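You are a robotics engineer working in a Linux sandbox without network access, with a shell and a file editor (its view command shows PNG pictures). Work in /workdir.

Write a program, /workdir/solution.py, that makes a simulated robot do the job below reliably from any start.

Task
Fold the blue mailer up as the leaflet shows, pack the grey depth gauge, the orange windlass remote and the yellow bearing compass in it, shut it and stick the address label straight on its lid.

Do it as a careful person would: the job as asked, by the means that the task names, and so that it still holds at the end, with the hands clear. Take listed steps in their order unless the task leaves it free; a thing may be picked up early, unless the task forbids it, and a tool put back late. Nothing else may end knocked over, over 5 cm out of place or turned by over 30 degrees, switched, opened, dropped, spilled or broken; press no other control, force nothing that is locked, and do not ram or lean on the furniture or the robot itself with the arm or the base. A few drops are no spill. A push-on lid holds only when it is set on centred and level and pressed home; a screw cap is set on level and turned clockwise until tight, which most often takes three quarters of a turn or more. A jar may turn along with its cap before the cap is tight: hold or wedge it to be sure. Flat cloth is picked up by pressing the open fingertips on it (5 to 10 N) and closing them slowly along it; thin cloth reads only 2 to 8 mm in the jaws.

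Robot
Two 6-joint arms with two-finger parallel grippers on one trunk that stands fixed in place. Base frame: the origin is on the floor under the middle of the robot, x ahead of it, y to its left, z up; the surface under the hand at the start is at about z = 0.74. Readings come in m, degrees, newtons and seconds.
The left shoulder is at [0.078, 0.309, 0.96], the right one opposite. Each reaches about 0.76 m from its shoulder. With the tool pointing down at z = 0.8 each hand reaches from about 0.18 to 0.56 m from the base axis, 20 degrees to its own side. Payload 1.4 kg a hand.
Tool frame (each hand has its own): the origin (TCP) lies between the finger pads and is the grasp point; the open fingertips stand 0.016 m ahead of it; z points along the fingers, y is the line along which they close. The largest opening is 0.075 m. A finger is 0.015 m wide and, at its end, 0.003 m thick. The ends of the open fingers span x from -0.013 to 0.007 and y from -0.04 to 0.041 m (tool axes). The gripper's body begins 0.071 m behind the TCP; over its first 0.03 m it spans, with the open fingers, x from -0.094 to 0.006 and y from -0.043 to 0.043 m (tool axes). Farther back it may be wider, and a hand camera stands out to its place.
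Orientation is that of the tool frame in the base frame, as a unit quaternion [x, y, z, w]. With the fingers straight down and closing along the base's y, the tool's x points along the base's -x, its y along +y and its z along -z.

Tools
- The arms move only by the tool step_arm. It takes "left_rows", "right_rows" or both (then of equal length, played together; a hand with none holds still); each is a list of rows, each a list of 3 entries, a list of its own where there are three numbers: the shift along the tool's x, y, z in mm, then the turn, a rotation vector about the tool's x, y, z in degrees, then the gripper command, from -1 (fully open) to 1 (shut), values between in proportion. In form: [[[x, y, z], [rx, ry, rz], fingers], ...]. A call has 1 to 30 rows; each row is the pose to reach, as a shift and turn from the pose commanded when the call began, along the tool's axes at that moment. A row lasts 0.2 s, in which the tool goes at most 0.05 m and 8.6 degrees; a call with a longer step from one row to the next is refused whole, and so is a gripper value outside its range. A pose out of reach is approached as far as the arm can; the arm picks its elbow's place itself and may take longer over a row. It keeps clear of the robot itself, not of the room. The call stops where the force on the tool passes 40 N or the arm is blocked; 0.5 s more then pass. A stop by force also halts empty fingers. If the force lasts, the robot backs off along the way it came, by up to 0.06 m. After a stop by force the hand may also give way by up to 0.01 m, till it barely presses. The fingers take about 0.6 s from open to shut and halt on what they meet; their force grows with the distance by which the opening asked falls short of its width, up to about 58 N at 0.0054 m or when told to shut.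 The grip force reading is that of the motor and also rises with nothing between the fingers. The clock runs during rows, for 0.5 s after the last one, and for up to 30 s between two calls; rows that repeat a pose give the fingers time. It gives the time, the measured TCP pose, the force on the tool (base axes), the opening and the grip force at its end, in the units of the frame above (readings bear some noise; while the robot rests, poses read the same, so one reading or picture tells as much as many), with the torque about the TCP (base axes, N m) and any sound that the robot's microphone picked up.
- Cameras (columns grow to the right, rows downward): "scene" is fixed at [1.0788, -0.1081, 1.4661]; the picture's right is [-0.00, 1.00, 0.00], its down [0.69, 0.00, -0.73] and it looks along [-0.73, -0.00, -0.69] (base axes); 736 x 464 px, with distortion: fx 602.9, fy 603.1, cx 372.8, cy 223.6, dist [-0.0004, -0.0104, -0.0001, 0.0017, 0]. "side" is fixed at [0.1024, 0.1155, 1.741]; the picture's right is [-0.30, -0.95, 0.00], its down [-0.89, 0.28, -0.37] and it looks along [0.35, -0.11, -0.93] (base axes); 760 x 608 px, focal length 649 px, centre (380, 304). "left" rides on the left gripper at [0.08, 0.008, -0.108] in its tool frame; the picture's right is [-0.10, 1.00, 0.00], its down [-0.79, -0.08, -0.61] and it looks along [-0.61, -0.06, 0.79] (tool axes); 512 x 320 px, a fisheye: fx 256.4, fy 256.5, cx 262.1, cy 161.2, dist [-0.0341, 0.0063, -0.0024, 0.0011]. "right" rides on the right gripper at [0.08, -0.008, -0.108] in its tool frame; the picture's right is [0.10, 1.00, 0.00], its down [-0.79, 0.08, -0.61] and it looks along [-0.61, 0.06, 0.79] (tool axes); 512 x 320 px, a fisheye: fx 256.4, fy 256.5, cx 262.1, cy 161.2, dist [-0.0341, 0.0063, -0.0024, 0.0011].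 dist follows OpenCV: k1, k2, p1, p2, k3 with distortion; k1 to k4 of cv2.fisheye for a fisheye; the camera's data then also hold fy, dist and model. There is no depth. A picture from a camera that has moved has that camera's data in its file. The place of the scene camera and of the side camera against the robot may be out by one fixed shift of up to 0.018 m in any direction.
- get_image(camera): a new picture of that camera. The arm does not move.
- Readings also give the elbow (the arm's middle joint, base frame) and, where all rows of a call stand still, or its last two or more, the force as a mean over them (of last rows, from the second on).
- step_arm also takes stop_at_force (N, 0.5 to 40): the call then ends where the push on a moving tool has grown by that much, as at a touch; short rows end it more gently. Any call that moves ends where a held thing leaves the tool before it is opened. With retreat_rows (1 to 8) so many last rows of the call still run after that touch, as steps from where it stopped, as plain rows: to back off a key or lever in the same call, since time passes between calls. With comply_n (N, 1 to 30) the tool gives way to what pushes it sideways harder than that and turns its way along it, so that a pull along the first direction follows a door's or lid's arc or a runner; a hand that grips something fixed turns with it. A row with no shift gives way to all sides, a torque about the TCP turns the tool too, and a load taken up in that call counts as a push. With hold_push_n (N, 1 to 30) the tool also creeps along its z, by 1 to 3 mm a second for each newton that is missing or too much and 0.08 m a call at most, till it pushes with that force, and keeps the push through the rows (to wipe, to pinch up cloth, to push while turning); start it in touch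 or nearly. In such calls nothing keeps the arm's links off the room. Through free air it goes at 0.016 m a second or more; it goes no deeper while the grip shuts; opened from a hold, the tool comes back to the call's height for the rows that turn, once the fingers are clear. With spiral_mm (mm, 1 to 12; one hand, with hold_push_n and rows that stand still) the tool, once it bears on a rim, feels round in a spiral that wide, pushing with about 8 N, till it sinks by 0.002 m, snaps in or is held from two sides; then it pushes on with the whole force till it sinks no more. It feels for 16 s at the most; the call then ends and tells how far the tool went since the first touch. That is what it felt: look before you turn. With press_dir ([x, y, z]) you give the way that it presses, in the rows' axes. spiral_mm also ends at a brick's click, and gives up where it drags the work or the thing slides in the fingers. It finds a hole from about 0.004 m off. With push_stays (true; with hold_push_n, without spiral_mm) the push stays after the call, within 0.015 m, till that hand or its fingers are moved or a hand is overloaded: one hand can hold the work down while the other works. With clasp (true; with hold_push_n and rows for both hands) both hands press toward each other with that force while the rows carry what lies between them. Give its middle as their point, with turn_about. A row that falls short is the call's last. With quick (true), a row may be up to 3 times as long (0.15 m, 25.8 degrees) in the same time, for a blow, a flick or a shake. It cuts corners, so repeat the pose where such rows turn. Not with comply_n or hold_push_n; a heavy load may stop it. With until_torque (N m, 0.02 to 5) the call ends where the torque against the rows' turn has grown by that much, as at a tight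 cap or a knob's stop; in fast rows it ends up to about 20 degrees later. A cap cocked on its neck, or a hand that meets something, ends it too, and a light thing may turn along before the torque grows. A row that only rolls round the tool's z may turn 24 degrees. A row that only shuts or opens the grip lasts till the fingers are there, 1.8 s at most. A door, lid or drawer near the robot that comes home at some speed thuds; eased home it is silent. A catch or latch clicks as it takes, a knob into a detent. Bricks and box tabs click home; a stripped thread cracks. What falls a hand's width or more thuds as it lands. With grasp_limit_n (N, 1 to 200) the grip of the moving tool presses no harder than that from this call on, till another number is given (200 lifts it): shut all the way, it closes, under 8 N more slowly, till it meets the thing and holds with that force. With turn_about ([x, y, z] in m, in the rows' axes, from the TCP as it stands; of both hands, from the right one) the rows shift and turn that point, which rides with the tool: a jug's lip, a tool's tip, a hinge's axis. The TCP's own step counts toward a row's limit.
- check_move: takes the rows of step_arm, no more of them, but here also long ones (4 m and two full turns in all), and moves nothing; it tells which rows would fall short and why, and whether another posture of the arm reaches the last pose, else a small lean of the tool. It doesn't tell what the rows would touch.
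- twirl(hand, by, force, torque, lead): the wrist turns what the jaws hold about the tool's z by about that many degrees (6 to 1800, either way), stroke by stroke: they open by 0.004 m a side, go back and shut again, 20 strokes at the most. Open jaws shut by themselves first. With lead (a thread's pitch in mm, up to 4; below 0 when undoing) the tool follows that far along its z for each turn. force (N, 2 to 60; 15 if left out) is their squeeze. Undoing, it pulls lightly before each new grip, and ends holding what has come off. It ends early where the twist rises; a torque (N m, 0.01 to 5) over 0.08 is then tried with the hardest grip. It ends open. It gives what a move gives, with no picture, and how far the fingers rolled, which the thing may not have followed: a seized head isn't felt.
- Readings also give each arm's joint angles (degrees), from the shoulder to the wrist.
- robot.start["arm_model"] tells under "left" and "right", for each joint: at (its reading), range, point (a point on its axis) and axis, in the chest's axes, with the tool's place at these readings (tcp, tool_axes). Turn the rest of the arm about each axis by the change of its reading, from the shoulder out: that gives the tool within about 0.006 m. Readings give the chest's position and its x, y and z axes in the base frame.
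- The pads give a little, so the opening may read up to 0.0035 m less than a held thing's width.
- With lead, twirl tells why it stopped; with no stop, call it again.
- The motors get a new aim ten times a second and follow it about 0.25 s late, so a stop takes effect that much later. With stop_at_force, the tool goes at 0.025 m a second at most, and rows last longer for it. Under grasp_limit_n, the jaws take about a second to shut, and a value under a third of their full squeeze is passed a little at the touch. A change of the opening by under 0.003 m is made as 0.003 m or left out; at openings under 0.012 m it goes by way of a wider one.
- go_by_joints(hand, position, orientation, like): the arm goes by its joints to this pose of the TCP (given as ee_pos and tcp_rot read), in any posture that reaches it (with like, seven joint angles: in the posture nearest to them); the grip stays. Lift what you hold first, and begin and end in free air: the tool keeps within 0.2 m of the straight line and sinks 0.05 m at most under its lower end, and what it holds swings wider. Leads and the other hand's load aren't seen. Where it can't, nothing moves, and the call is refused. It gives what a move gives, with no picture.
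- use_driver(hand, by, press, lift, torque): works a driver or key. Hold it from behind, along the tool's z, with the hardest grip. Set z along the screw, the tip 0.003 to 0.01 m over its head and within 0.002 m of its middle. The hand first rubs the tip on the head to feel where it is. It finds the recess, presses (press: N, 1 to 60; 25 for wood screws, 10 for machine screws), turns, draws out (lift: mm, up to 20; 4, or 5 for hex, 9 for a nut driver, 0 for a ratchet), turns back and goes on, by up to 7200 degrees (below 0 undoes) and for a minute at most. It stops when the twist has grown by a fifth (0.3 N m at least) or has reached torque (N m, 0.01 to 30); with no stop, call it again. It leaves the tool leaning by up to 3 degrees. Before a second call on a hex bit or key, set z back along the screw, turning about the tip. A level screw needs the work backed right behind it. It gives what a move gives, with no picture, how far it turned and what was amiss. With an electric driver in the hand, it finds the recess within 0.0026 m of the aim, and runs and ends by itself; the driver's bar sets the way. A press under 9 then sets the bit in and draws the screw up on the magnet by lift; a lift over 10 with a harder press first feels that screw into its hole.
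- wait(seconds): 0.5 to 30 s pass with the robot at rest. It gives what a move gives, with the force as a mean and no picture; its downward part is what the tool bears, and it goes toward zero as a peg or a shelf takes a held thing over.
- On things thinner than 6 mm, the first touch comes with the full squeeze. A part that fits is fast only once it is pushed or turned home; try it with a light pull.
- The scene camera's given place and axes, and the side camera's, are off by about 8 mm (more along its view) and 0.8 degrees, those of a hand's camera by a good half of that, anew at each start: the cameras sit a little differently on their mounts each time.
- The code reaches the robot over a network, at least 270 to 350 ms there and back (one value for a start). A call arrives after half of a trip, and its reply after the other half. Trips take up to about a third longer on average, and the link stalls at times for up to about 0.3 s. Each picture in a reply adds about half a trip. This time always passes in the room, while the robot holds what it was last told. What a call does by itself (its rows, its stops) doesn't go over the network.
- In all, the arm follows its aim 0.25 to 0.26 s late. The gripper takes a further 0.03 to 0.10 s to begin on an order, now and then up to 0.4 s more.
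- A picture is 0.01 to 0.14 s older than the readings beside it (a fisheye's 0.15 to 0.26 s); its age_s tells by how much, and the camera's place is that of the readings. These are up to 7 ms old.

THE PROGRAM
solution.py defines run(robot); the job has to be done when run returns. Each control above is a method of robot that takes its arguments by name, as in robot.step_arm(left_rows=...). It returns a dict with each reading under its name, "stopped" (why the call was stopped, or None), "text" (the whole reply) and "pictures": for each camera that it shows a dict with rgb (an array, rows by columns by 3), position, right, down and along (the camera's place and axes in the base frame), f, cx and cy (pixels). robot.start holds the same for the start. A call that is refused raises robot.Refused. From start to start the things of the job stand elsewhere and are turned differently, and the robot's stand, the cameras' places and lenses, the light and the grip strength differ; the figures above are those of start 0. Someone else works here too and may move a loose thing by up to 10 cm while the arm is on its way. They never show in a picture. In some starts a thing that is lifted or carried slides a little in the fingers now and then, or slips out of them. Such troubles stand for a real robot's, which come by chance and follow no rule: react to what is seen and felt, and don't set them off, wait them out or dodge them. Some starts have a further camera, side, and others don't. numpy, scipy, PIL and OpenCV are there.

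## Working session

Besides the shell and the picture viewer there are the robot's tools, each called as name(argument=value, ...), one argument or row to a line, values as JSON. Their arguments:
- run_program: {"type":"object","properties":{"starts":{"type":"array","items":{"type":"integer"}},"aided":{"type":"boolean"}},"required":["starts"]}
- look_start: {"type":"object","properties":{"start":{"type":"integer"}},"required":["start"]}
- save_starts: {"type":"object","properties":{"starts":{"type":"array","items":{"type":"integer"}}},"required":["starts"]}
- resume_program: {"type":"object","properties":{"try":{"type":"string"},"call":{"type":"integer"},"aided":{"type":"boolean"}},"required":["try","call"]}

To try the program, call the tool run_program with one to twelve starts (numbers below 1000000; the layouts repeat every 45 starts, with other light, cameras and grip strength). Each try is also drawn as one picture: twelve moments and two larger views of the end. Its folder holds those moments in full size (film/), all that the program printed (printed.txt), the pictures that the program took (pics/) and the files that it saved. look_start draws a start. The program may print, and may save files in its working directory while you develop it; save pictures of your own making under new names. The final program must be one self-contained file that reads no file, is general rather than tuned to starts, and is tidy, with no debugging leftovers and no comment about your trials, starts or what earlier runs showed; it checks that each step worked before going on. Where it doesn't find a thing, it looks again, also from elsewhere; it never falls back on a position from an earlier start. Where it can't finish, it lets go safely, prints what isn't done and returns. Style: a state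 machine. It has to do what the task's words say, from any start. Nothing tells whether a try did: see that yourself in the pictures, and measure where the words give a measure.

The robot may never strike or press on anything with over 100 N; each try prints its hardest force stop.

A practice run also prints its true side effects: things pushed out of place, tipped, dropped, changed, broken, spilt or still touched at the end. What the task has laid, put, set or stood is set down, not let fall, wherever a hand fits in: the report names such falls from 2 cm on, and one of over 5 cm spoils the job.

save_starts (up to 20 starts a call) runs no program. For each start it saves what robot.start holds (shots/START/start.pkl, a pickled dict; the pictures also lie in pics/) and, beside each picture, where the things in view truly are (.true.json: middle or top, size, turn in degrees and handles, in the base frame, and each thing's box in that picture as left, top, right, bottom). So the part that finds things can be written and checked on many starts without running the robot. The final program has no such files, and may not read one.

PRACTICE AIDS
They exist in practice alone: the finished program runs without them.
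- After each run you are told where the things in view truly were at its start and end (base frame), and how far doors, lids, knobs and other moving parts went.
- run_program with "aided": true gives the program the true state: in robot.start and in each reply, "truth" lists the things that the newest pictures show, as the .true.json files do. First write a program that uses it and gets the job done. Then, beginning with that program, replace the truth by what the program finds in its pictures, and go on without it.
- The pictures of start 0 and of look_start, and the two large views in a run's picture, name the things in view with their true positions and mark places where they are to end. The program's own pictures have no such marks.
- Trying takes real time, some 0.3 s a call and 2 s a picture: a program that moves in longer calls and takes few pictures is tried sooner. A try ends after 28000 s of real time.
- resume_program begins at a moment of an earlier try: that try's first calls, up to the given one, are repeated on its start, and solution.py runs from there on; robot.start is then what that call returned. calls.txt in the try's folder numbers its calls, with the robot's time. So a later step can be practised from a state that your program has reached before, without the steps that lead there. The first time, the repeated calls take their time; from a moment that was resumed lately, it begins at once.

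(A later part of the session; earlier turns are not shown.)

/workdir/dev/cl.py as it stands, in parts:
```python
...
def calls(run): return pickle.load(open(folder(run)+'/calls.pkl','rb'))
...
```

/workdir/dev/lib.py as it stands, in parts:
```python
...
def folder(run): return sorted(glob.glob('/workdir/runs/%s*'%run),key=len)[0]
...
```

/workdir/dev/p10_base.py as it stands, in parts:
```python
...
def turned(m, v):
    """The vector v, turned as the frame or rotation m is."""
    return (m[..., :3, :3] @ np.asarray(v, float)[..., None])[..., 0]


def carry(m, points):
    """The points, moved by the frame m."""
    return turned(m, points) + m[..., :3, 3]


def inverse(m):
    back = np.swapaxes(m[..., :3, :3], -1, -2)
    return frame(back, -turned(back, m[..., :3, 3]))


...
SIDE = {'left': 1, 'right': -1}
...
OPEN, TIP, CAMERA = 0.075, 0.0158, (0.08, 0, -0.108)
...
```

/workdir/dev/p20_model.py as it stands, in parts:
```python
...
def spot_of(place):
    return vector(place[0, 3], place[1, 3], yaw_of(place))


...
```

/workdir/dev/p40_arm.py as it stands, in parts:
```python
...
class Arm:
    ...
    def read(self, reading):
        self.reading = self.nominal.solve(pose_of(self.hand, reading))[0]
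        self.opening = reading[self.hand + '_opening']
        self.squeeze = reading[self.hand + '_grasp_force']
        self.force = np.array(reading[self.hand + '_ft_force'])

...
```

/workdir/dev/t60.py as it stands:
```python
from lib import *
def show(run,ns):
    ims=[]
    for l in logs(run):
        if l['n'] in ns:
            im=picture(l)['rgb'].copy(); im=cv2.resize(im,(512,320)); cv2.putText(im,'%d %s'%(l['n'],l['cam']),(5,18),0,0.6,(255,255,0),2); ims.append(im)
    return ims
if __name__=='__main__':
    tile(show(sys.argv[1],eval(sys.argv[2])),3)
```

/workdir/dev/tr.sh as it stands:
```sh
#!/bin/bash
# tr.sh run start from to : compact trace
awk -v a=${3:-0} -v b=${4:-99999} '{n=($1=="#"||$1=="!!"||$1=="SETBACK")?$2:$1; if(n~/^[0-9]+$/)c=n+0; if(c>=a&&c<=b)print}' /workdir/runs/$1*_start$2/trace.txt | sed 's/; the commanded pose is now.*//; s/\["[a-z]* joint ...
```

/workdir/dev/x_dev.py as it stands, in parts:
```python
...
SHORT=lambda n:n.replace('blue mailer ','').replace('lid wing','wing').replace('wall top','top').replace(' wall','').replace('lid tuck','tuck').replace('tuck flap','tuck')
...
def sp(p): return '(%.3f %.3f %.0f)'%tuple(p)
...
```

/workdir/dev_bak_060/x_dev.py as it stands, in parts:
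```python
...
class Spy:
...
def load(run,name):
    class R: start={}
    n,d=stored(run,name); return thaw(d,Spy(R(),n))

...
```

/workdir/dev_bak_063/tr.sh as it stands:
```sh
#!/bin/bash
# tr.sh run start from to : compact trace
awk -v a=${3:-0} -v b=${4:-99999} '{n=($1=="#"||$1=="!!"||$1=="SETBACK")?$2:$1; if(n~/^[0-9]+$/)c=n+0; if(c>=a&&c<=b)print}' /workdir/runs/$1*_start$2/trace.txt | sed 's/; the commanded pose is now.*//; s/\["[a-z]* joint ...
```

```bash
cd /workdir/dev; export OMP_NUM_THREADS=1 OPENBLAS_NUM_THREADS=1; cat > t62.py <<'E'
from lib import *
def rolls(run):
    C=pickle.load(open(folder(run)+'/calls.pkl','rb')); R=[]; last=None
    for c in C:
        if 'roll_side' in c['stack'] and not any(w in c['stack'] for w in('begin','check_lock','arrive','travel','verify')) and c['line'] and c['tool']=='step_arm':
            if last is None or c['n']>last+6: R.append([])
            R[-1].append(c); last=c['n']
    return R
def tip(c,h,key):
    a=c['arms'][h]; s=SIDE[h]; P=inverse(c['place'])@a[key]
    ts=[carry(P,(0,k*a['opening']/2,TIP)) for k in(-1,1)]
    return P,ts
if __name__=='__main__':
  for run in sys.argv[2:]:
    for r in rolls('070_start'+run)[:int(sys.argv[1])]:
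        h=[h for h in SIDE if r[0]['rows'][h]][0]; s=SIDE[h]
        print(run,h,sp(spot_of(r[0]['place'])),'z',(inverse(r[0]['place'])@r[-3]['arms'][h]['meant'])[:3,2].round(2),'q',r[5]['arms'][h]['reading'].round())
        out=[]
        for c in r[:int(os.environ.get('N',16))]:
            P,ts=tip(c,h,'pose'); M,ms=tip(c,h,'meant'); k=np.argmax([s*t[1] for t in tip(r[0],h,'meant')[1]]) 
            k=0 if s>0 else 1
            out.append('%d:(%.0f,%.0f)%+.0f%+.0f%+.0f'%(c['n'],1000*s*ms[k][1],1000*ms[k][2],1000*(ts[k]-ms[k])[0],1000*s*(ts[k]-ms[k])[1],1000*(ts[k]-ms[k])[2]))
        print('   ',' '.join(out))
E
python3 t62.py 1 0 1 4 7 8 10 11 12 2 6 9
```

```text
0 left (0.376 -0.134 -32) z [ 0.6   0.03 -0.8 ] q [-35.  39.   6.   2. -20. -16.]
    435:(125,91)+0+1-0 436:(99,91)-0+3-1 437:(94,88)-1+4-1 438:(94,88)-1+4-1 439:(94,88)-0+3-1 440:(89,83)-0+6+2 441:(89,83)+0+3+0 442:(83,76)+2+3+1 443:(83,76)+2-2+1 444:(77,67)+4-1+5 445:(77,67)+3-1+2 446:(77,67)+3-1+2 447:(73,60)+4-1+2 448:(73,60)+3-1+1 449:(72,50)+1-0-2 450:(71,34)+0-1+0
1 left (0.382 -0.105 -29) z [ 0.6   0.03 -0.8 ] q [-30.  37.  12.   4. -20. -17.]
    436:(127,91)-0-0-1 437:(99,91)-1+3-2 438:(94,88)-2+4-1 439:(94,88)-1+2-1 440:(89,83)-1+4+1 441:(89,83)-1+1-2 442:(83,76)+0+3-1 443:(77,67)+5-2+3 444:(77,67)+5-1+3 445:(77,67)+5-1+2 446:(73,60)+2+0+1 447:(71,50)-2-1-1 448:(71,34)-5-0-2 449:(71,34)-5-0-6 450:(71,34)-6-0-7 451:(71,19)-4-1+1
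4 left (0.365 -0.067 -32) z [ 0.6   0.03 -0.8 ] q [-29.  32.  19.   2. -18. -15.]
    490:(126,91)-2-1-1 491:(99,91)-2+1-1 492:(94,88)-2+2-0 493:(89,83)+1+9+1 494:(89,83)+1+8+0 495:(89,83)+1+6-0 496:(83,76)+1+6+0 497:(83,76)+1-11-2 498:(83,76)+1-10-2 499:(77,67)+1-2+6 500:(77,67)-0-3+2 501:(73,60)-1-3+2 502:(71,50)-2-2+0 503:(71,34)-2-2-1 504:(71,19)-4-3-1 505:(71,19)-5-3-4
7 left (0.377 -0.061 -28) z [ 0.6   0.03 -0.8 ] q [-28.  32.  21.  -3. -18. -11.]
    457:(126,91)-0-2-0 458:(99,91)+0+1-2 459:(94,88)-1+3-1 460:(89,83)-1+4+1 461:(89,83)-0+1-2 462:(83,76)-1+4-1 463:(83,76)+0+1-2 464:(77,67)+4-1+4 465:(77,67)+4-1+3 466:(77,67)+4-1+2 467:(73,60)+3-0+2 468:(72,50)+1+0-2 469:(71,34)+0-0-1 470:(71,19)-1+0-1 473:(79,18)-1-0-1 474:(87,18)-0-2-0
8 left (0.357 -0.005 -23) z [ 0.55  0.03 -0.83] q [-24.  22.  35.  -7. -18. -11.]
    467:(126,91)-2-1-1 468:(99,91)-1+3-1 469:(94,88)-2+3-0 470:(89,82)-2+3+0 471:(83,76)-2+5-1 472:(83,76)-1+1-3 473:(77,66)+2-1+1 474:(73,60)+3-0+2 475:(71,49)+3-0+3 476:(71,49)+3-1+2 477:(72,49)+3-1+1 478:(71,33)+3-0+1 479:(71,18)+2-1+0 482:(79,18)+2-1+1 483:(87,18)+3-3+2 484:(87,18)+3-3+2
10 left (0.380 -0.104 -25) z [ 0.59  0.03 -0.81] q [-34.  33.  19.  -5. -13. -25.]
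    406:(126,91)+0-0+0 407:(99,91)-1+1-1 408:(94,88)-1+3-0 409:(89,83)-1+4+2 410:(89,83)-1+1-1 411:(83,76)-1+3-1 412:(77,67)+1-1+1 413:(73,60)+1-0-0 414:(72,50)+2-1+0 415:(71,33)+3-0+2 416:(71,18)+3-0+2 417:(71,18)+3-0+1 420:(79,18)+3-1+2 421:(79,18)+3-1+1 422:(79,18)+3-1+1 423:(87,18)+3-3+2
11 left (0.386 -0.029 8) z [ 0.62  0.03 -0.79] q [-34.  16.  47. -14.  11. -45.]
    457:(125,91)-1+1-1 458:(99,92)-2+2-1 459:(94,88)-2+2-1 460:(89,83)-2+3+0 461:(83,76)-1+4-1 462:(83,76)+0+1-1 463:(77,67)+3-1+2 464:(73,60)+3+0+1 465:(71,50)+2+0-1 466:(71,34)+2+0-0 467:(71,19)+1-0+0 470:(79,18)+2-0+1 471:(87,18)+2-2+1 472:(96,19)+2-1+1 473:(95,18)+1-2+4 474:(95,18)+2-0+2
12 right (0.370 -0.099 9) z [ 0.61 -0.03 -0.8 ] q [  3.  12.  49. -10.  23.   8.]
    506:(126,91)+0+2-1 507:(99,91)-1+3-0 508:(94,88)-3+3-1 509:(94,88)-3+1-3 510:(94,88)-2+1-2 511:(89,83)-1+3+0 512:(83,76)-0+5-0 513:(83,76)+2-1-1 514:(77,67)+6-1+3 515:(77,67)+6-1+2 516:(77,67)+6-1+2 517:(73,60)+4+0+5 518:(73,60)+4+0+4 519:(73,60)+3+0+3 520:(71,50)-5+1-6 521:(71,50)-6+0-6
2 left (0.382 -0.114 -35) z [ 0.59  0.03 -0.8 ] q [-33.  40.   3.   7. -22. -13.]
    609:(125,91)-2-0-1 610:(99,91)-1+6-2 611:(99,91)-1+6-3 612:(99,91)+4+0+3 613:(94,88)+2-1+2 614:(89,83)+1-2+3 615:(83,76)+2+2+6 616:(83,76)+2+0+4 617:(83,76)+1-1+2 618:(77,67)+6-2+6 619:(77,67)+5-1+4 620:(77,67)+5-1+3 621:(73,60)+5-1+5 622:(73,60)+4-1+4 623:(73,60)+2-1+2 624:(71,50)-1-1-1
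6 left (0.355 -0.009 -36) z [ 0.61  0.03 -0.79] q [-22.  27.  26.  -2. -26.  -8.]
    628:(126,91)-2-3-3 629:(99,91)-0+6-3 630:(99,91)-0+3-3 631:(94,88)-0+4-2 632:(94,88)-0+2-3 633:(89,83)+0+5+1 634:(89,83)+1+3+0 635:(83,76)+1+5+4 636:(83,76)+4+1+2 637:(83,76)+4-0+2 638:(77,67)+6-4+6 639:(77,67)+6-3+5 640:(77,67)+5-3+4 641:(73,60)+5-2+6 642:(73,60)+4-2+5 643:(73,60)+3-2+3
9 left (0.377 -0.094 -33) z [ 0.59  0.03 -0.8 ] q [-30.  37.  11.   5. -20. -14.]
    505:(125,91)-0-1-1 506:(99,91)-0+2-2 507:(94,88)-1+4-2 508:(94,88)-1+3-2 509:(89,83)-0+5+1 510:(89,83)-0+4-1 511:(83,76)+2+3+2 512:(83,76)+3-0+1 513:(77,67)+4-1+4 514:(77,66)+4-0+2 515:(77,67)+3-1-1 516:(73,60)+3-1+1 517:(71,50)+1-1-2 518:(71,33)-0-1-4 519:(71,33)-0-0-4 520:(71,18)-2-1-1
```

```bash
cd /workdir/dev; export OMP_NUM_THREADS=1 OPENBLAS_NUM_THREADS=1; sed -n '/^def seat/,/^def bear_down/p' p55_flap.py; cat > t63.py <<'E'
from lib import *
run,a,b,names=sys.argv[1],int(sys.argv[2]),int(sys.argv[3]),sys.argv[4].split(',')
for c in pickle.load(open(folder(run)+'/calls.pkl','rb')):
    if a<=c['n']<=b and c['tool']=='step_arm':
        for h in SIDE:
            if c['rows'][h]:
                A=c['arms'][h]; B=inverse(c['place']); T={SHORT(t['name']):t['now'] for t in c.get('truth') or [] if 'now' in t}
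                p=carry(B@A['pose'],(0,0,TIP)); m=carry(B@A['meant'],(0,0,TIP))
                print(c['n'],h[0],c['stack'][2],(1000*m).round(),(1000*(p-m)).round(),'op%.1f'%(1000*A['opening']),turned(B,A['force']).round(),'z',(B@A['pose'])[:3,2].round(1),'y',(B@A['pose'])[:3,1].round(1),[T.get(n) for n in names] if T else '',c['stopped'] or '')
E
python3 t63.py 070_start9 522 555 "left outer,left top,left inner" | sed 's/  */ /g'; python3 t63.py 070_start9 886 900 "left outer,left top,left inner"| sed 's/  */ /g'
```

```text
def seat(mailer, side, along, flip, askew, lean, opening):
    """Presses on the top of a rolled wall with both fingertips, each across it."""
    touch = wall_parts(side) + ears_of(side)
    ridge = Flap(mailer, side + ' top').point(along, 0.0045, -CARD / 2)
    rotation = mailer.place[:3, :3] @ leaning(90 * sign(flip) + askew, 0, lean)

    def step(up=0.0, force=0.0):
        return Step(tool_at(rotation, ridge + up * Z), opening, -force * Z, None, mailer, touch)

    return Manoeuvre(
        liking=-(askew / 25) ** 2 - (lean / 20) ** 2 - (along / 0.03) ** 2 + 8 * opening,
        hover=[step(0.02)], enter=[step(0.002)], work=[step(0, 6), step(-0.001, 18), step(-0.002, 28)], leave=[step(), step(0.03)])


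def bear_down(states, pushes, press, u, v, yaw, lean, opening):
523 l roll_side [24. 92. 18.] [-1. -1. -0.] op26.4 [1. 2. 3.] z [ 0.6 0. -0.8] y [0. 1. 0.] 
524 l roll_side [24. 96. 18.] [-0. -2. 0.] op18.0 [1. 2. 2.] z [ 0.6 0. -0.8] y [-0. 1. 0.] 
525 l roll_side [ 24. 100. 18.] [-0. -0. 0.] op8.7 [-1. 1. -2.] z [ 0.6 0. -0.8] y [-0. 1. 0.] 
526 l roll_side [ 24. 100. 18.] [ 0. -0. 2.] op9.0 [-2. 2. 1.] z [ 0.6 0. -0.8] y [-0. 1. 0.1] 
527 l roll_side [ 24. 100. 18.] [1. 1. 2.] op8.7 [ 1. 1. -1.] z [ 0.6 0. -0.8] y [-0. 1. 0.] 
528 l roll_side [ 24. 100. 16.] [-2. -0. 1.] op8.7 [-1. 1. 10.] z [ 0.6 0. -0.8] y [-0. 1. 0.] 
529 l roll_side [ 24. 100. 12.] [-3. -1. 3.] op8.7 [-2. 1. 17.] z [ 0.6 0. -0.8] y [-0. 1. 0.] 
530 l roll_side [24. 92. 94.] [ 1. -1. 2.] op25.8 [ 1. -0. -0.] z [ 0.6 -0. -0.8] y [-0. 1. -0.] 
533 l travel [-82. 44. 227.] [ 1. -1. 3.] op19.7 [ 0. 0. -0.] z [ 0.4 -0. -0.9] y [-0.9 -0.1 -0.4] 
535 l travel [-105. 138. 207.] [ 1. -1. 3.] op19.7 [2. 0. 1.] z [ 0.5 -0.1 -0.8] y [ 0.8 -0.1 0.5] 
537 l travel [-10. 82. 93.] [-32. 29. 208.] op19.7 [ 0. -1. 0.] z [ 0.3 -0.2 -0.9] y [-0.7 0.6 -0.4] 
538 l travel [-10. 82. 93.] [ 2. -3. -0.] op19.7 [1. 0. 1.] z [ 0.2 -0.3 -0.9] y [-1. 0. -0.2] 
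540 l travel [ 1. 98. 91.] [ 0. -1. 1.] op49.6 [-2. -0. 0.] z [ 0. -0.1 -1. ] y [-1. -0.1 -0. ] 
541 l travel [ 1. 98. 91.] [ 0. -1. 0.] op49.6 [0. 0. 0.] z [ 0. -0.1 -1. ] y [-1. -0.1 -0. ] 
544 l arrive [ 1. 98. 91.] [ 1. -0. 0.] op49.6 [ 2. -0. -0.] z [ 0. -0.1 -1. ] y [-1. -0.1 -0. ] 
545 l seat_side [ 1. 98. 73.] [ 1. 1. -0.] op49.6 [ 2. -0. 0.] z [ 0. -0.1 -1. ] y [-1. -0.1 0. ] [89.8, 69.6, 107.9] 
547 l seat_side [ 1. 98. 71.] [-0. 1. -1.] op49.6 [-2. -0. 8.] z [-0. -0.1 -1. ] y [-1. -0.1 0. ] [89.8, 70.0, 107.5] 
549 l seat_side [ 1. 98. 70.] [-1. 2. -1.] op49.6 [ 1. -0. 18.] z [-0. -0.1 -1. ] y [-1. -0.1 0. ] [89.8, 70.3, 107.2] 
551 l seat_side [ 1. 98. 69.] [-5. 2. -6.] op49.6 [ 2. 0. 28.] z [-0. -0.1 -1. ] y [-1. -0.1 0. ] [89.8, 70.5, 106.9] 
553 l seat_side [ 1. 98. 101.] [ 0. 1. -0.] op49.6 [-1. -0. -1.] z [ 0. -0.1 -1. ] y [-1. -0.1 -0. ] [89.8, 69.7, 107.6] 
886 l travel [-20. 100. 91.] [-2. 1. -1.] op49.9 [-3. -2. 0.] z [ 0. 0.1 -1. ] y [ 1. -0.2 -0. ] 
887 l travel [-20. 100. 91.] [-1. -1. -2.] op49.9 [1. 1. 0.] z [ 0. 0.1 -1. ] y [ 1. -0.2 -0. ] 
888 l travel [-20. 100. 91.] [ 0. -1. 0.] op49.9 [ 1. 0. -0.] z [ 0. 0.1 -1. ] y [ 1. -0.2 -0. ] 
891 l arrive [-20. 100. 91.] [ 0. 0. -3.] op49.9 [-2. -0. -0.] z [ 0. 0.1 -1. ] y [ 1. -0.2 -0. ] 
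892 l arrive [-20. 100. 91.] [-1. -1. 1.] op49.9 [-2. -0. 1.] z [ 0. 0.1 -1. ] y [ 1. -0.2 -0. ] 
893 l arrive [-20. 100. 91.] [2. 1. 3.] op49.9 [-2. -0. 0.] z [ 0. 0.1 -1. ] y [ 1. -0.2 0. ] 
894 l arrive [-20. 100. 91.] [ 1. -1. -2.] op49.9 [ 4. 1. -0.] z [ 0. 0.1 -1. ] y [ 1. -0.2 0. ] 
895 l seat_side [-20. 100. 73.] [ 0. -1. -1.] op49.9 [1. 0. 1.] z [ 0. 0.1 -1. ] y [ 1. -0.2 0. ] [89.7, 75.6, 103.6] 
897 l seat_side [-20. 100. 71.] [-1. -1. -1.] op49.9 [ 2. -0. 9.] z [ 0. 0.1 -1. ] y [ 1. -0.2 0. ] [89.7, 80.6, 98.7] 
899 l seat_side [-20. 100. 70.] [-3. -3. -4.] op49.9 [ 2. -0. 20.] z [ 0. 0.1 -1. ] y [ 1. -0.2 -0. ] [90.1, 88.7, 91.7] 
```

```bash
cd /workdir/dev; export OMP_NUM_THREADS=1 OPENBLAS_NUM_THREADS=1; cat > t64.py <<'E'
from t62 import *
import re
for run in sys.argv[1:]:
    T=open(folder(run)+'/trace.txt').read(); clicks=[int(m) for m in re.findall(r'!! (\d+) .*click',T)]
    for r in rolls(run)[:2]:
        h=[h for h in SIDE if r[0]['rows'][h]][0]; s=SIDE[h]; out=[]
        for c in r:
            A=c['arms'][h]; B=inverse(c['place']); p=carry(B@A['pose'],(0,0,TIP))
            if A['opening']<0.02: out.append('%s%.1f/%s(%.0f)%s'%('d' if c['args'].get('grasp_limit_n')==6 else '',1000*A['opening'],'%.0f'%A['squeeze'],1000*p[2],'*' if c['n'] in clicks else ''))
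        print(run,h[0],'u%.0f'%(1000*p[0]),' '.join(out))
E
python3 t64.py 070_start{0,1,4,7,8,10,11,12,9}
```

```text
070_start0 l u30 18.0/11(18) 8.6/40(19) 8.8/35(20) d9.2/8(19) d9.4/9(14) d9.4/8(11)*
070_start0 r u20 17.8/12(19) 8.6/42(19) 9.2/36(20) d9.6/7(19) d9.4/7(17)*
070_start1 l u26 17.0/7(18) 8.6/42(17) 8.8/36(19) d9.2/8(17) d9.2/8(14) d9.5/4(7)*
070_start1 r u6 17.6/9(18) 8.6/42(18) 9.2/38(21) d9.5/7(19) d9.5/7(15)*
070_start4 l u25 17.0/6(16) 17.0/7(18) 8.7/39(17) 9.0/34(18) d9.3/7(17) d9.3/7(13)*
070_start4 r u15 18.6/11(18) 8.7/31(20) 9.3/34(22) d9.6/7(19) d9.6/6(18)*
070_start7 l u26 18.4/11(18) 8.8/30(19) 9.2/32(19) d9.6/7(19) d9.6/8(15)*
070_start7 r u22 18.2/10(20) 17.8/9(19) 17.8/8(19) 8.6/38(21) 9.2/35(23) d9.6/6(20) d9.6/7(17) d9.6/8(12)*
070_start8 l u20 18.3/12(20) 18.1/12(19) 18.1/12(19) 8.6/36(20) 9.0/36(21) d9.2/7(20) d9.5/7(17)*
070_start8 r u-7 18.1/7(19) 8.8/30(19) 9.5/34(21) d9.5/6(19) d9.7/8(16)*
070_start10 l u25 18.9/21(20) 18.1/12(21) 18.1/12(20) 8.6/37(21) 9.0/39(22) d9.5/7(21) d9.5/7(18) d9.5/8(10)*
070_start10 r u23 17.4/0(22)* 17.4/0(21) 17.4/0(19)
070_start11 l u29 18.6/14(19) 8.7/37(20) 9.0/36(22) d9.3/7(21) d9.3/7(17)*
070_start11 r u22 18.3/14(22) 18.3/14(22) 18.3/14(22) 8.7/39(23) 9.3/36(25) d9.6/7(23) d9.6/7(20)*
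070_start12 r u25 17.9/11(20) 8.6/36(20) 9.0/36(20) d9.4/7(20) d9.4/7(17)*
070_start12 l u28 18.3/10(20) 17.9/10(19) 8.6/39(20) 9.4/36(21) d9.4/7(19) d9.4/8(16)*
070_start9 l u25 18.0/9(18) 8.7/37(19) 9.0/40(21) d8.7/38(20) d8.7/38(17) d8.7/38(16)
070_start9 l u44 
```

```bash
cd /workdir/dev; export OMP_NUM_THREADS=1 OPENBLAS_NUM_THREADS=1; W=190 ./tr.sh 070 13 195 420 | grep -v "look.*| $"; python3 t63.py 070_start13 226 233 "back" | sed 's/  */ /g'; grep -n "^23[0-2] " ../runs/070_start13/calls.txt | cut -c1-200
```

```text
 196 look ls q0.83 (0.437 -0.214 23) | RbkE 91/88
 216 grasp r 2.2
 219 held bk=56.4 l op 53.6 lag 7.1 F [ 0. 0. 15.] r op 2.2 lag 6.5 F [2. 1. 2.]
# 223 lift the back t456 cpu43 | Linner=18 LbkE=87 bk=26 RbkE=88 Rinner=17
 choose 0.7 r [0.112, 0.031, 19.962, 0.67] [0.7 2. 2. 1.9 1. 0.7 0.7 2. ] help 1.7 [-0.02, 0.03, -82.67, -40.0, 0.06] 4s
 !! 232 row 4 (left hand): the arm was blocked (hand on something outside)
 SETBACK 232 row 4 (left hand): the arm was blocked (hand on something outside)
# 241 lift the back t491 cpu47 | Linner=18 LbkE=87 bk=26 RbkE=88 Rinner=17
 choose 0.7 r [0.102, 0.046, 22.597, 0.677] [0.7 2. 2. 1.9 0.9 0.7 0.7 2.2] help 1.7 [-0.02, 0.02, -80.32, -40.0, 0.04] 4s
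 !! 253 row 5 (left hand): the arm was blocked (hand on something outside)
 SETBACK 253 row 5 (left hand): the arm was blocked (hand on something outside)
# 262 lift the back t526 cpu52 | Linner=18 LbkE=87 bk=26 RbkE=88 Rinner=17
 choose 0.6 r [0.102, 0.046, 22.131, 1.0] [0.6 2. 2. 1.9 0.8 0.6 0.7 2.2] help 1.6 [-0.03, 0.07, -49.7, -31.21, 0.05] 4s
 288 grasp r 2.2
 291 held bk=84.1 l op 48.2 lag 7.5 F [ 0. -1. 15.] r op 2.2 lag 4.0 F [4. 0. 2.]
# 295 lift the back t589 cpu57 | Linner=18 LbkE=87 bk=41 RbkE=88 Rinner=17
# 295 fold the front t589 cpu57 | Linner=18 LbkE=87 bk=41 RbkE=88 Rinner=17
 choose 0.9 r [0.081, -0.478, -0.224, 31.495] 1s
 310 held fr=31.3 r op 63.7 lag 1.9 F [-2. -1. 18.]
# 313 fold the front t634 cpu59 | fr=13 Linner=18 LbkE=87 bk=41 RbkE=88 Rinner=17
 choose 0.9 r [-0.056, 0.949, 5.504, 31.0] 1s
 327 held fr=45.7 r op 61.9 lag 2.0 F [-1. -1. 17.]
# 330 fold the front t670 cpu60 | fr=23 Linner=18 LbkE=87 bk=41 RbkE=88 Rinner=17
 choose 0.6 l [0.027, 0.022, -103.227, -23.466, -38.681, -122.567, -32.075, -27.732] [4.9 1.1 2. 1.9 1.9 1. 0.8 2. ] help 0.6 [0.04, -0.01, 14.6, -8.59, 0.04] 24s
 364 held fr=147.0 LfrE=-27.9 RfrE=-27.9 l op 0.0 lag 4.5 F [-7. -3. 9.] r op 40.7 lag 3.7 F [ 1. -1. 21.]
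# 373 fold the front t773 cpu92 | LfrE=-13 fr=88 Linner=18 LbkE=87 RfrE=-13 bk=41 RbkE=88 Rinner=17
# 373 fold the ears t773 cpu92 | LfrE=-13 fr=88 Linner=18 LbkE=87 RfrE=-13 bk=41 RbkE=88 Rinner=17
 choose 1.6 r [-0.102, 0.04, -82.962, 0.028] help 1.7 [-0.01, 0.15, -84.25, -40.0, 0.06] 3s
 388 grasp r 2.5
 391 held RfrE=146.8 l op 61.6 lag 6.8 F [-1. -0. 16.] r op 2.5 lag 0.8 F [ 1. 0. -1.]
 395 look rs q0.71 (0.436 -0.216 20) RfrE=86? | RfrE 85/87
# 397 fold the ears t835 cpu98 | LfrE=-13 fr=87 Linner=18 LbkE=87 RfrE=87 bk=41 RbkE=88 Rinner=17
 choose 0.3 r [-0.11, 0.037, 124.1, -0.0] [1.2 2. 2. 1.9 2. 0.5 0.5 1.8] help 0.3 [0.04, 0.15, -154.42, -40.0, 0.04] 15s
 station 0.9 (0.361 -0.134 -31) l 2s
 choose 1.6 r [0.094, 0.041, 5.258, 0.714] 2s
 408 grasp r 2.5
 SETBACK 415 the mailer is not where it was fold_ears/crank_over/begin/prepare/slide/slide/look/look
 SETBACK 420 the mailer is not where it was recover/look/look
226 l travel [-17. 21. 32.] [ 1. 1. -0.] op56.9 [-1. 0. 0.] z [ 0.1 -0.6 -0.8] y [ 1. 0.1 -0. ] 
227 l travel [-17. 21. 32.] [ 0. -0. 0.] op56.9 [-0. 0. 0.] z [ 0.1 -0.6 -0.8] y [1. 0.1 0. ] 
230 l arrive [-17. 21. 32.] [-0. -1. 0.] op56.9 [ 1. -2. -0.] z [ 0.1 -0.6 -0.8] y [1. 0.1 0. ] 
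231 l grasp [-17. 21. 7.] [ 0. -1. 1.] op56.9 [0. 1. 0.] z [ 0.1 -0.6 -0.8] y [1. 0.1 0. ] 
232 l begin [-17. 21. 7.] [-0. -7. 4.] op56.9 [-1. -0. 0.] z [ 0.1 -0.7 -0.7] y [ 1. 0.1 -0. ] stopped in row 4 (left hand): the arm was blocked (hand on something outside); the commanded pose is now the measured one
233 l withdraw [-24. 67. 71.] [-2. 6. -5.] op74.9 [ 1. -1. -1.] z [ 0.1 -0.6 -0.8] y [ 1. 0.1 -0. ] 
230:230 470.8 s step_arm
231:231 472.3 s step_arm
232:232 474.5 s step_arm
```

```bash
cd /workdir/dev; export OMP_NUM_THREADS=1 OPENBLAS_NUM_THREADS=1; cat p42_room.py p15_body.py; ls ../runs/070_start13/film
```

```text
# ---------------------------------------------------------------- keeping clear
# Margins are scaled so that 0 is a touch or a limit and 1 is comfortable.

BERTH = np.r_[np.clip(0.25 * (TIP - SHUT_HAND[:, 2]), 0.004, 0.012), np.full(sum(len(b) for _, b in ARM), 0.015)]
FINGERS, FINGERTIPS = np.flatnonzero(JAW), np.flatnonzero(SHUT_HAND[:, 2] > 0.005)
FAR = 0.03


def nearby(columns, corners):
    """The indices of the balls, given as rows of x, y, z and radius, that may be near the hull of the corners."""
    low, high = corners.min(0) - FAR, corners.max(0) + FAR
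    near = np.flatnonzero(columns[2] - columns[3] < high[2])
    for k in (1, 0):
        near = near[abs(columns[k, near] - (low[k] + high[k]) / 2) - columns[3, near] < (high[k] - low[k]) / 2]
    return near


def clearance(balls, others):
    """The least gap between each of a stack of sets of balls and one other set."""
    if others.ndim > 2:
        return ball_gap(balls, others)
    columns = balls.reshape(-1, 4).T.astype(np.float32, order='C')
    gaps = np.full(columns.shape[1], 2 * FAR)
    for radius in np.unique(others[:, 3]):
        centres = others[others[:, 3] == radius, :3].astype(np.float32)
        near = nearby(columns, np.vstack([centres - radius, centres + radius]))
        own = columns.take(near, 1)
        squares = (np.c_[-2 * centres, (centres ** 2).sum(1)] @ np.vstack([own[:3], np.ones_like(own[0])])).min(0)
        gaps[near] = np.minimum(gaps[near], np.sqrt(abs(squares + (own[:3] ** 2).sum(0))) - radius - own[3])
    return gaps.reshape(balls.shape[:-1]).min(-1)


def card_gaps(balls, frames, spared=()):
    """For each ball the gap to the nearest panel; the panels that are spared do not count for the fingers."""
    columns, corners = balls.reshape(-1, 4).T.copy(), carry(frames[LOOP_PANEL], LOOP_PLACE)
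    gaps, index = np.full(columns.shape[1], FAR), nearby(columns, corners)
    columns, finger = columns.take(index, 1), index % balls.shape[-2] < len(FINGERS)
    for k, (name, m, bounds) in enumerate(zip(NAMES, frames, BOUNDS)):
        near = nearby(columns, corners[LOOP_PANEL == k])
        near = near[~finger[near]] if name in spared else near
        local = m[:3, :3].T @ (columns[:3].take(near, 1) - m[:3, 3:])
        beside, above = (bounds[:, :2] @ local[:2] - bounds[:, 2:]).max(0), abs(local[2] - CARD / 2) - CARD / 2
        gap = np.hypot(np.maximum(beside, 0), np.maximum(above, 0)) - columns[3, near]
        gaps[index[near]] = np.minimum(gaps[index[near]], gap)
    return gaps.reshape(balls.shape[:-1])


class Posture:
    """An arm at some true joint angles: where it is, and where the robot's own guard takes it to be."""

    def __init__(self, arm, joints, opening, load=0, held=None):
        aim = arm.reading_at(joints) + load
        frames = arm.true.frames(joints)
        self.margin = (joint_margin(aim) - 1.5) / 10
        self.balls, self.told = arm_balls(frames, opening), arm_balls(arm.nominal.frames(aim), opening)
        self.held = None if held is None else moved_balls(frames[..., 6, :, :], held)

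    def margin_to(self, other):
        gap = np.minimum(clearance(self.balls, other.balls) - 0.002, clearance(self.told, other.told) - 0.007)
        if self.held is not None:
            gap = np.minimum(gap, clearance(self.held, other.balls))
        return gap / 0.015


class Room:
    """What the arms must keep clear of: the table, the robot itself, and boxes around the things on the table."""

    def __init__(self):
        self.boxes = {}

    def add(self, name, place, half):
        corners = np.array([(x, y, z) for x in (-1, 1) for y in (-1, 1) for z in (-1, 1)]) * half
        self.boxes[name] = (inverse(place), np.array(half), carry(place, corners))

    def remove(self, *names):
        for name in names:
            self.boxes.pop(name, None)

    def gaps(self, balls):
        """For each ball the gap to the nearest box."""
        flat = balls.reshape(-1, 4)
        columns, gaps = flat.T.copy(), np.minimum(box_gaps(flat, *BASE), FAR)
        for back, half, corners in self.boxes.values():
            near = nearby(columns, corners)
            gaps[near] = np.minimum(gaps[near], box_gaps(moved_balls(back, flat[near]), (0, 0, 0), half))
        return gaps.reshape(balls.shape[:-1])

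    def margins(self, posture, card, other, touch=(), moved=np.eye(4)):
        """[..., 6]: margins to the joints' ends, the robot, the other arm, the things, the table and the (moved) card."""
        balls, told = posture.balls, posture.told[..., :HAND, :]
        own = np.minimum(box_gaps(told, *BASE), box_gaps(told, *TRUNK)).min(-1)
        own = np.minimum(own, ball_gap(told, posture.told[..., HAND:HAND + 6, :])) - 0.007
        things, table = self.gaps(balls) - 0.002, balls[..., 2] - balls[..., 3] - TABLE
        panels = card_gaps(moved_balls(inverse(moved), balls), card, touch)
        if touch:
            table[..., FINGERTIPS] = panels[..., FINGERTIPS] = 1
        things, table, panels = ((gaps / BERTH).min(-1) for gaps in (things, table, panels))
        if posture.held is not None:
            held = posture.held
            things = np.minimum(things, self.gaps(held).min(-1) / 0.012)
            table = np.minimum(table, (held[..., 2] - held[..., 3] - TABLE).min(-1) / 0.012)
            panels = np.minimum(panels, card_gaps(held, card).min(-1) / 0.012)
        return vector(posture.margin, own / 0.012, 2 if other is None else posture.margin_to(other), things, table, panels)

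    def route(self, arm, end, opening, card, other, held=None):
        """True joint angles to go through from where the arm is to end, or None."""
        def margin(joints):
            return self.margins(Posture(arm, joints, opening, held=held), card, other)[..., 1:].min(-1)

        ends = np.array([arm.joints_at(arm.goal), end])
        end_poses, end_margins = arm.true.tool(ends), margin(ends) - 0.15

        def clear(a, b):
            joints = np.linspace(a, b, int(abs(b - a).sum() / 2.5) + 3)
            way, angle = apart(arm.true.tool(joints)[:, None], end_poses)
            return (margin(joints) > np.minimum((end_margins + 12 * way + 0.01 * angle).min(1), 1.3)).all()

        if clear(*ends):
            return [end]
        random = np.random.default_rng(0)
        trees = [[[ends[0]]], [[end]]]
        for attempt in range(400):
            own, facing = trees[attempt % 2], trees[1 - attempt % 2]
            branch = own[int(random.random() ** 2 * len(own))]
            pose = arm.true.tool(branch[-1])
            way = unit(random.normal(size=3) * min(1.0, attempt / 20) + Z - pose[:3, 2]) * random.uniform(0.03, 0.2)
            joints, stretch = arm.true.solve(shift(*way) @ pose)
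            if len(branch) > 1:
                joints[3:] += random.random() ** 2 * (facing[0][0] - joints)[3:]
            joints = np.clip(joints, JOINT_LOW + 10, JOINT_HIGH - 10)
            if stretch < 3 or not clear(branch[-1], joints):
                continue
            own.append(branch + [joints])
            for far in sorted(facing, key=lambda b: abs(b[-1] - joints).sum())[:3]:
                if clear(joints, far[-1]):
                    path = own[-1] + far[::-1]
                    return (path[::-1] if attempt % 2 else path)[1:]
        return None


def optimise(rate, low, high, random, count=240, rounds=5):
    """The best of many tries within the bounds; rate gives the score of each row of a stack of them."""
    low, high = np.array(low, float), np.array(high, float)
    tries = random.uniform(low, high, (2 * count, len(low)))
    scores = rate(tries)
    for k in range(rounds):
        best = np.argsort(-scores)[:max(4, 30 >> k)]
        noise = random.normal(size=(count, len(low))) * (high - low) * 0.16 * 0.65 ** k
        new = np.clip(tries[random.choice(best, count)] + noise * (random.random(noise.shape) < 0.7), low, high)
        tries, scores = np.vstack([tries[best], new]), np.r_[scores[best], rate(new)]
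    return tries[scores.argmax()], scores.max()


# ---------------------------------------------------------------- the robot's shape, as balls (x, y, z, radius)

def row_of_balls(a, b, radius, count):
    return [(*p, radius) for p in np.linspace(a, b, count)]


def finger_balls():
    """One finger in the tool frame, its inner face at y = 0."""
    balls = []
    for z, half in ((0.014, 0.002), (0.009, 0.0022), (0.002, 0.0026), (-0.007, 0.0032), (-0.018, 0.0045),
                    (-0.03, 0.007), (-0.044, 0.01), (-0.058, 0.012)):
        heel = -0.006 - (0.016 - z) if z > -0.04 else -0.075 if z > -0.05 else -0.094
        balls += row_of_balls((0.007 - half, half, z), (heel + 1.4 * half, half, z), half,
                              2 + int((0.007 - heel) / 0.022))
    return np.array(balls)


FINGER = finger_balls()
PALM = np.array(
    [(x, y, -0.083, 0.014) for x in (-0.082, -0.056, -0.032, -0.006) for y in (-0.031, 0, 0.031)]
    + row_of_balls((-0.044, 0, -0.105), (-0.044, 0, -0.175), 0.032, 4)
    + [(-0.083, 0, -0.102, 0.018), (0.088, 0, -0.117, 0.022)]
    + row_of_balls((0, 0, -0.125), (0.06, 0, -0.118), 0.01, 4))
SHUT_HAND = np.vstack([FINGER, FINGER * (1, -1, 1, 1), PALM])
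JAW = np.r_[np.ones(len(FINGER)), -np.ones(len(FINGER)), np.zeros(len(PALM))]
ARM = ((1, np.array(row_of_balls((0, 0, 0), (0, 0, UPPER_ARM), 0.045, 6))),
       (2, np.array(row_of_balls((0.04, 0, 0.055), (0.21, 0, 0.06), 0.042, 5) + [(0.245, 0, 0.06, 0.048)]
                    + [ball for s in (-1, 1) for ball in ((0.025, 0.043 * s, 0.047, 0.045), (0, 0.025 * s, 0, 0.045))])),
       (3, np.array([(0.074, 0, 0.06, 0.04), (0.035, 0, 0.05, 0.036)])))
HAND = len(SHUT_HAND)
BASE = np.array([(0.0325, 0, 0.83), (0.1325, 0.43, 0.035)])
TRUNK = np.array([(0, 0, 1.2), (0.105, 0.345, 0.4)])


def moved_balls(m, balls):
    centres = balls[..., :3] @ np.swapaxes(m[..., :3, :3], -1, -2) + m[..., None, :3, 3]
    return np.concatenate([centres, np.broadcast_to(balls[..., 3:], centres.shape[:-1] + (1,))], -1)


def arm_balls(frames, opening):
    """The hand and the arm in the base frame; the fingers come first."""
    hand = SHUT_HAND + scaled(JAW, opening)[..., None] * (0, 0.5, 0, 0)
    return np.concatenate([moved_balls(frames[..., 6, :, :], hand)]
                          + [moved_balls(frames[..., k, :, :], balls) for k, balls in ARM], -2)


def ball_gap(a, b):
    """The least gap between two sets of balls."""
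    a, b = a.astype(np.float32), np.swapaxes(b, -1, -2).astype(np.float32)
    squares = (a[..., :3] ** 2).sum(-1, keepdims=True) - 2 * a[..., :3] @ b[..., :3, :]
    squares += (b[..., :3, :] ** 2).sum(-2, keepdims=True)
    return ((np.sqrt(abs(squares)) - b[..., 3:, :]).min(-1) - a[..., 3]).min(-1)


def box_gaps(balls, middle, half):
    x, y, z = (abs(balls[..., k] - middle[k]) - half[k] for k in range(3))
    outside = np.sqrt(np.maximum(x, 0) ** 2 + np.maximum(y, 0) ** 2 + np.maximum(z, 0) ** 2)
    return outside + np.minimum(np.maximum(np.maximum(x, y), z), 0) - balls[..., 3]
00_0s.png
01_91s.png
02_173s.png
03_296s.png
04_427s.png
05_493s.png
06_606s.png
07_671s.png
08_758s.png
09_831s.png
10_898s.png
11_924s.png
```

```bash
cd /workdir/dev; export OMP_NUM_THREADS=1 OPENBLAS_NUM_THREADS=1; python3 t60.py 070_start13 "[229,402,403,404,414,415]"; W=220 ./tr.sh 070 13 397 420; sed -n '/^def bear_down/,/^def stroke/p' p55_flap.py; sed -n '/^def crank/,/^def bearing/p' p55_flap.py; python3 t63.py 070_start13 406 413 "back" | sed 's/  */ /g'
```

```text
 397 look rsr q0.73 (0.437 -0.215 20) RfrE=86 | 
# 397 fold the ears t835 cpu98 | LfrE=-13 fr=87 Linner=18 LbkE=87 RfrE=87 bk=41 RbkE=88 Rinner=17
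 choose 0.3 r [-0.11, 0.037, 124.1, -0.0] [1.2 2. 2. 1.9 2. 0.5 0.5 1.8] help 0.3 [0.04, 0.15, -154.42, -40.0, 0.04] 15s
 station 0.9 (0.361 -0.134 -31) l 2s
 choose 1.6 r [0.094, 0.041, 5.258, 0.714] 2s
 404 look rs q0.77 (0.437 -0.214 20) | 
 408 grasp r 2.5
 SETBACK 415 the mailer is not where it was fold_ears/crank_over/begin/prepare/slide/slide/look/look
 SETBACK 420 the mailer is not where it was recover/look/look
def bear_down(states, pushes, press, u, v, yaw, lean, opening):
    """Holds the mailer down with both fingertips on one of the panels that lie flat through all the states.

    Only the friction under the fingertips keeps the worker's pushes from swivelling the mailer about them.
    """
    flat = np.all([state.frames()[:, 2, 2] > 0.99 for state in states], 0)
    panels = [name for name in ('floor', 'back', 'lid', 'left outer', 'right outer') if flat[NAMES.index(name)]]
    pose = states[0].place @ tool_at(leaning(yaw, 0, lean), vector(u, v, CARD), vector(corner(lean), 0, TIP))
    across = scaled(turned(turn(Z, yaw), Y)[..., :2], opening / 2 + 0.002)
    tips = vector(u, v) + np.array([across, -across])
    inside = np.max([depth_inside(name, tips).min(0) for name in panels], 0)
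    swivel = np.max([abs(cross(step.at - pose[..., :3, 3], step.force)[..., 2] + step.moment[2])
                     for step in pushes if step.force[2] > -0.7 * size(step.force)], 0, initial=0)
    return Manoeuvre(
        margins=[(inside - 0.003) / 0.006, 2 - 2 * swivel / (TABLE_FRICTION * press * opening / 2)], liking=-0.1 * (abs(v) > 0.1),
        hover=[Step(shift(0, 0, 0.025) @ pose, opening, card=states[0])], enter=[Step(pose, opening)], shut=[],
        work=[Step(pose, opening, -press * Z, card=state, touch=panels) for state in states],
        leave=[Step(pose, opening), Step(shift(0, 0, 0.025) @ pose, opening, card=states[-1])])


def wall_grip(states, side, press, along, depth, lean, flip):
    """Takes the mailer by a finished wall, and carries it or holds it down through the states."""
    first, last = states[0], states[-1]
    if side == 'front':
        touch, thick, yaw, spot = [side], CARD, 0, vector(-0.0625, along, 0.07 - depth)
    else:
        touch = wall_parts(side) + ears_of(side)
        thick, yaw, spot = 0.0095, 90, vector(along, SIDE[side] * 0.1, 0.07 - depth)
    held = tool_at(leaning(yaw + 90 * sign(flip), 0, lean), spot)

    def step(card, opening=thick, told=0, up=0.0, down=0.0):
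        return Step(card.place @ shift(0, 0, up) @ held, opening, -down * Z, None, card, touch, told)

    return Manoeuvre(
        liking=-(lean / 60) ** 2,
        hover=[step(first, 0.03, 0.03, depth + 0.02)], enter=[step(first, 0.03, 0.03)], shut=[step(first)] * 2,
        work=[step(state, down=press) for state in states],
        leave=[step(last), step(last, 0.03, 0.03), step(last, 0.03, 0.03), step(last, 0.03, 0.03, depth + 0.02)])


def stroke(mailer, name, crease, top, end, press, *grip, gap=0.022):
def crank(mailer, name, creases, fold, ease, press, along, out, slant, flip, gap=0.022):
    """Takes a flap by its faces and leads it through the states of fold and of ease, bearing down meanwhile.

    creases are those that bend, from the flap inward; the last one takes the downward push.
    """
    first, touch, heading = Flap(mailer, name), [name], turn(Z, slant)
    depth = np.clip(first.inside(along, out, heading[..., 0]), 0, 0.06)
    held = tool_at(heading @ turn(Y, 90) @ leaning(90 * sign(flip)), vector(out, first.run * along, 0))

    def step(state, loaded=True, opening=CARD, told=0, back=0.0):
        pose = Flap(state, name).frame @ backed_off(held, back)
        if not loaded:
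            return Step(pose, opening, card=state, touch=touch, told=told)
        outer, root = Flap(state, creases[0]), Flap(state, creases[-1])
        at, foot = (f.point((pose[..., :3, 3] - f.frame[:3, 3]) @ f.axes[:, 1] * f.run, 0) for f in (outer, root))
        own, inner = (state.efforts[f.name] * f.moment for f in (outer, root))
        down = -press * max(state.efforts.values()) * Z
        return Step(pose, opening, (inner - own) / root.length * root.axes[:, 2] + down, at, state, touch, told,
                    cross(foot - at, down) - own * outer.axes[:, 1])

    last = (fold + ease)[-1]
    return Manoeuvre(
        margins=[(first.inside(along, out) - 0.008) / 0.005, (0.045 - depth) / 0.015],
        hover=[Step(first.frame @ backed_off(held, depth + 0.014), gap, card=mailer)],
        enter=[step(mailer, False, gap, gap)], shut=[Step(first.frame @ held, CARD, told=0)] * 2,
        work=[step(state) for state in fold], ease=[step(state) for state in ease],
        leave=[step(last, False, gap, gap, back) for back in (0, 0, depth + 0.016)])


def bearing(flap, rotation, along, depth, clear=0.0):
406 r arrive [ 43. -102. 79.] [ 0. 0. -0.] op22.3 [-2. -0. 0.] z [ 0.6 0. -0.8] y [-0. 1. 0.] 
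407 r grasp [ 60. -101. 54.] [-0. 1. -1.] op22.3 [-1. -0. 1.] z [ 0.6 0. -0.8] y [-0. 1. 0.] 
408 r grasp [ 60. -101. 54.] [ 1. -0. -0.] op2.5 [-1. 1. -0.] z [ 0.6 0. -0.8] y [-0. 1. 0.] 
409 r slide [-85. -9. 56.] [-4. -1. -1.] op2.5 [ 1. -0. -0.] z [ 0.4 -0.4 -0.8] y [0.8 0.6 0. ] 
410 r slide [-85. -9. 56.] [-1. 0. -1.] op2.5 [-1. -0. -0.] z [ 0.4 -0.4 -0.8] y [0.8 0.6 0. ] 
411 r slide [-85. -9. 56.] [2. 0. 1.] op2.5 [-1. -1. -1.] z [ 0.4 -0.4 -0.8] y [0.8 0.6 0. ] 
412 r slide [-85. -9. 56.] [-0. 0. 1.] op2.5 [ 0. 0. -1.] z [ 0.4 -0.4 -0.8] y [0.8 0.6 0. ] 
413 r slide [ 42. -102. 81.] [1. 1. 2.] op22.3 [ 0. -0. 0.] z [ 0.6 0. -0.8] y [-0. 1. 0.] 
```

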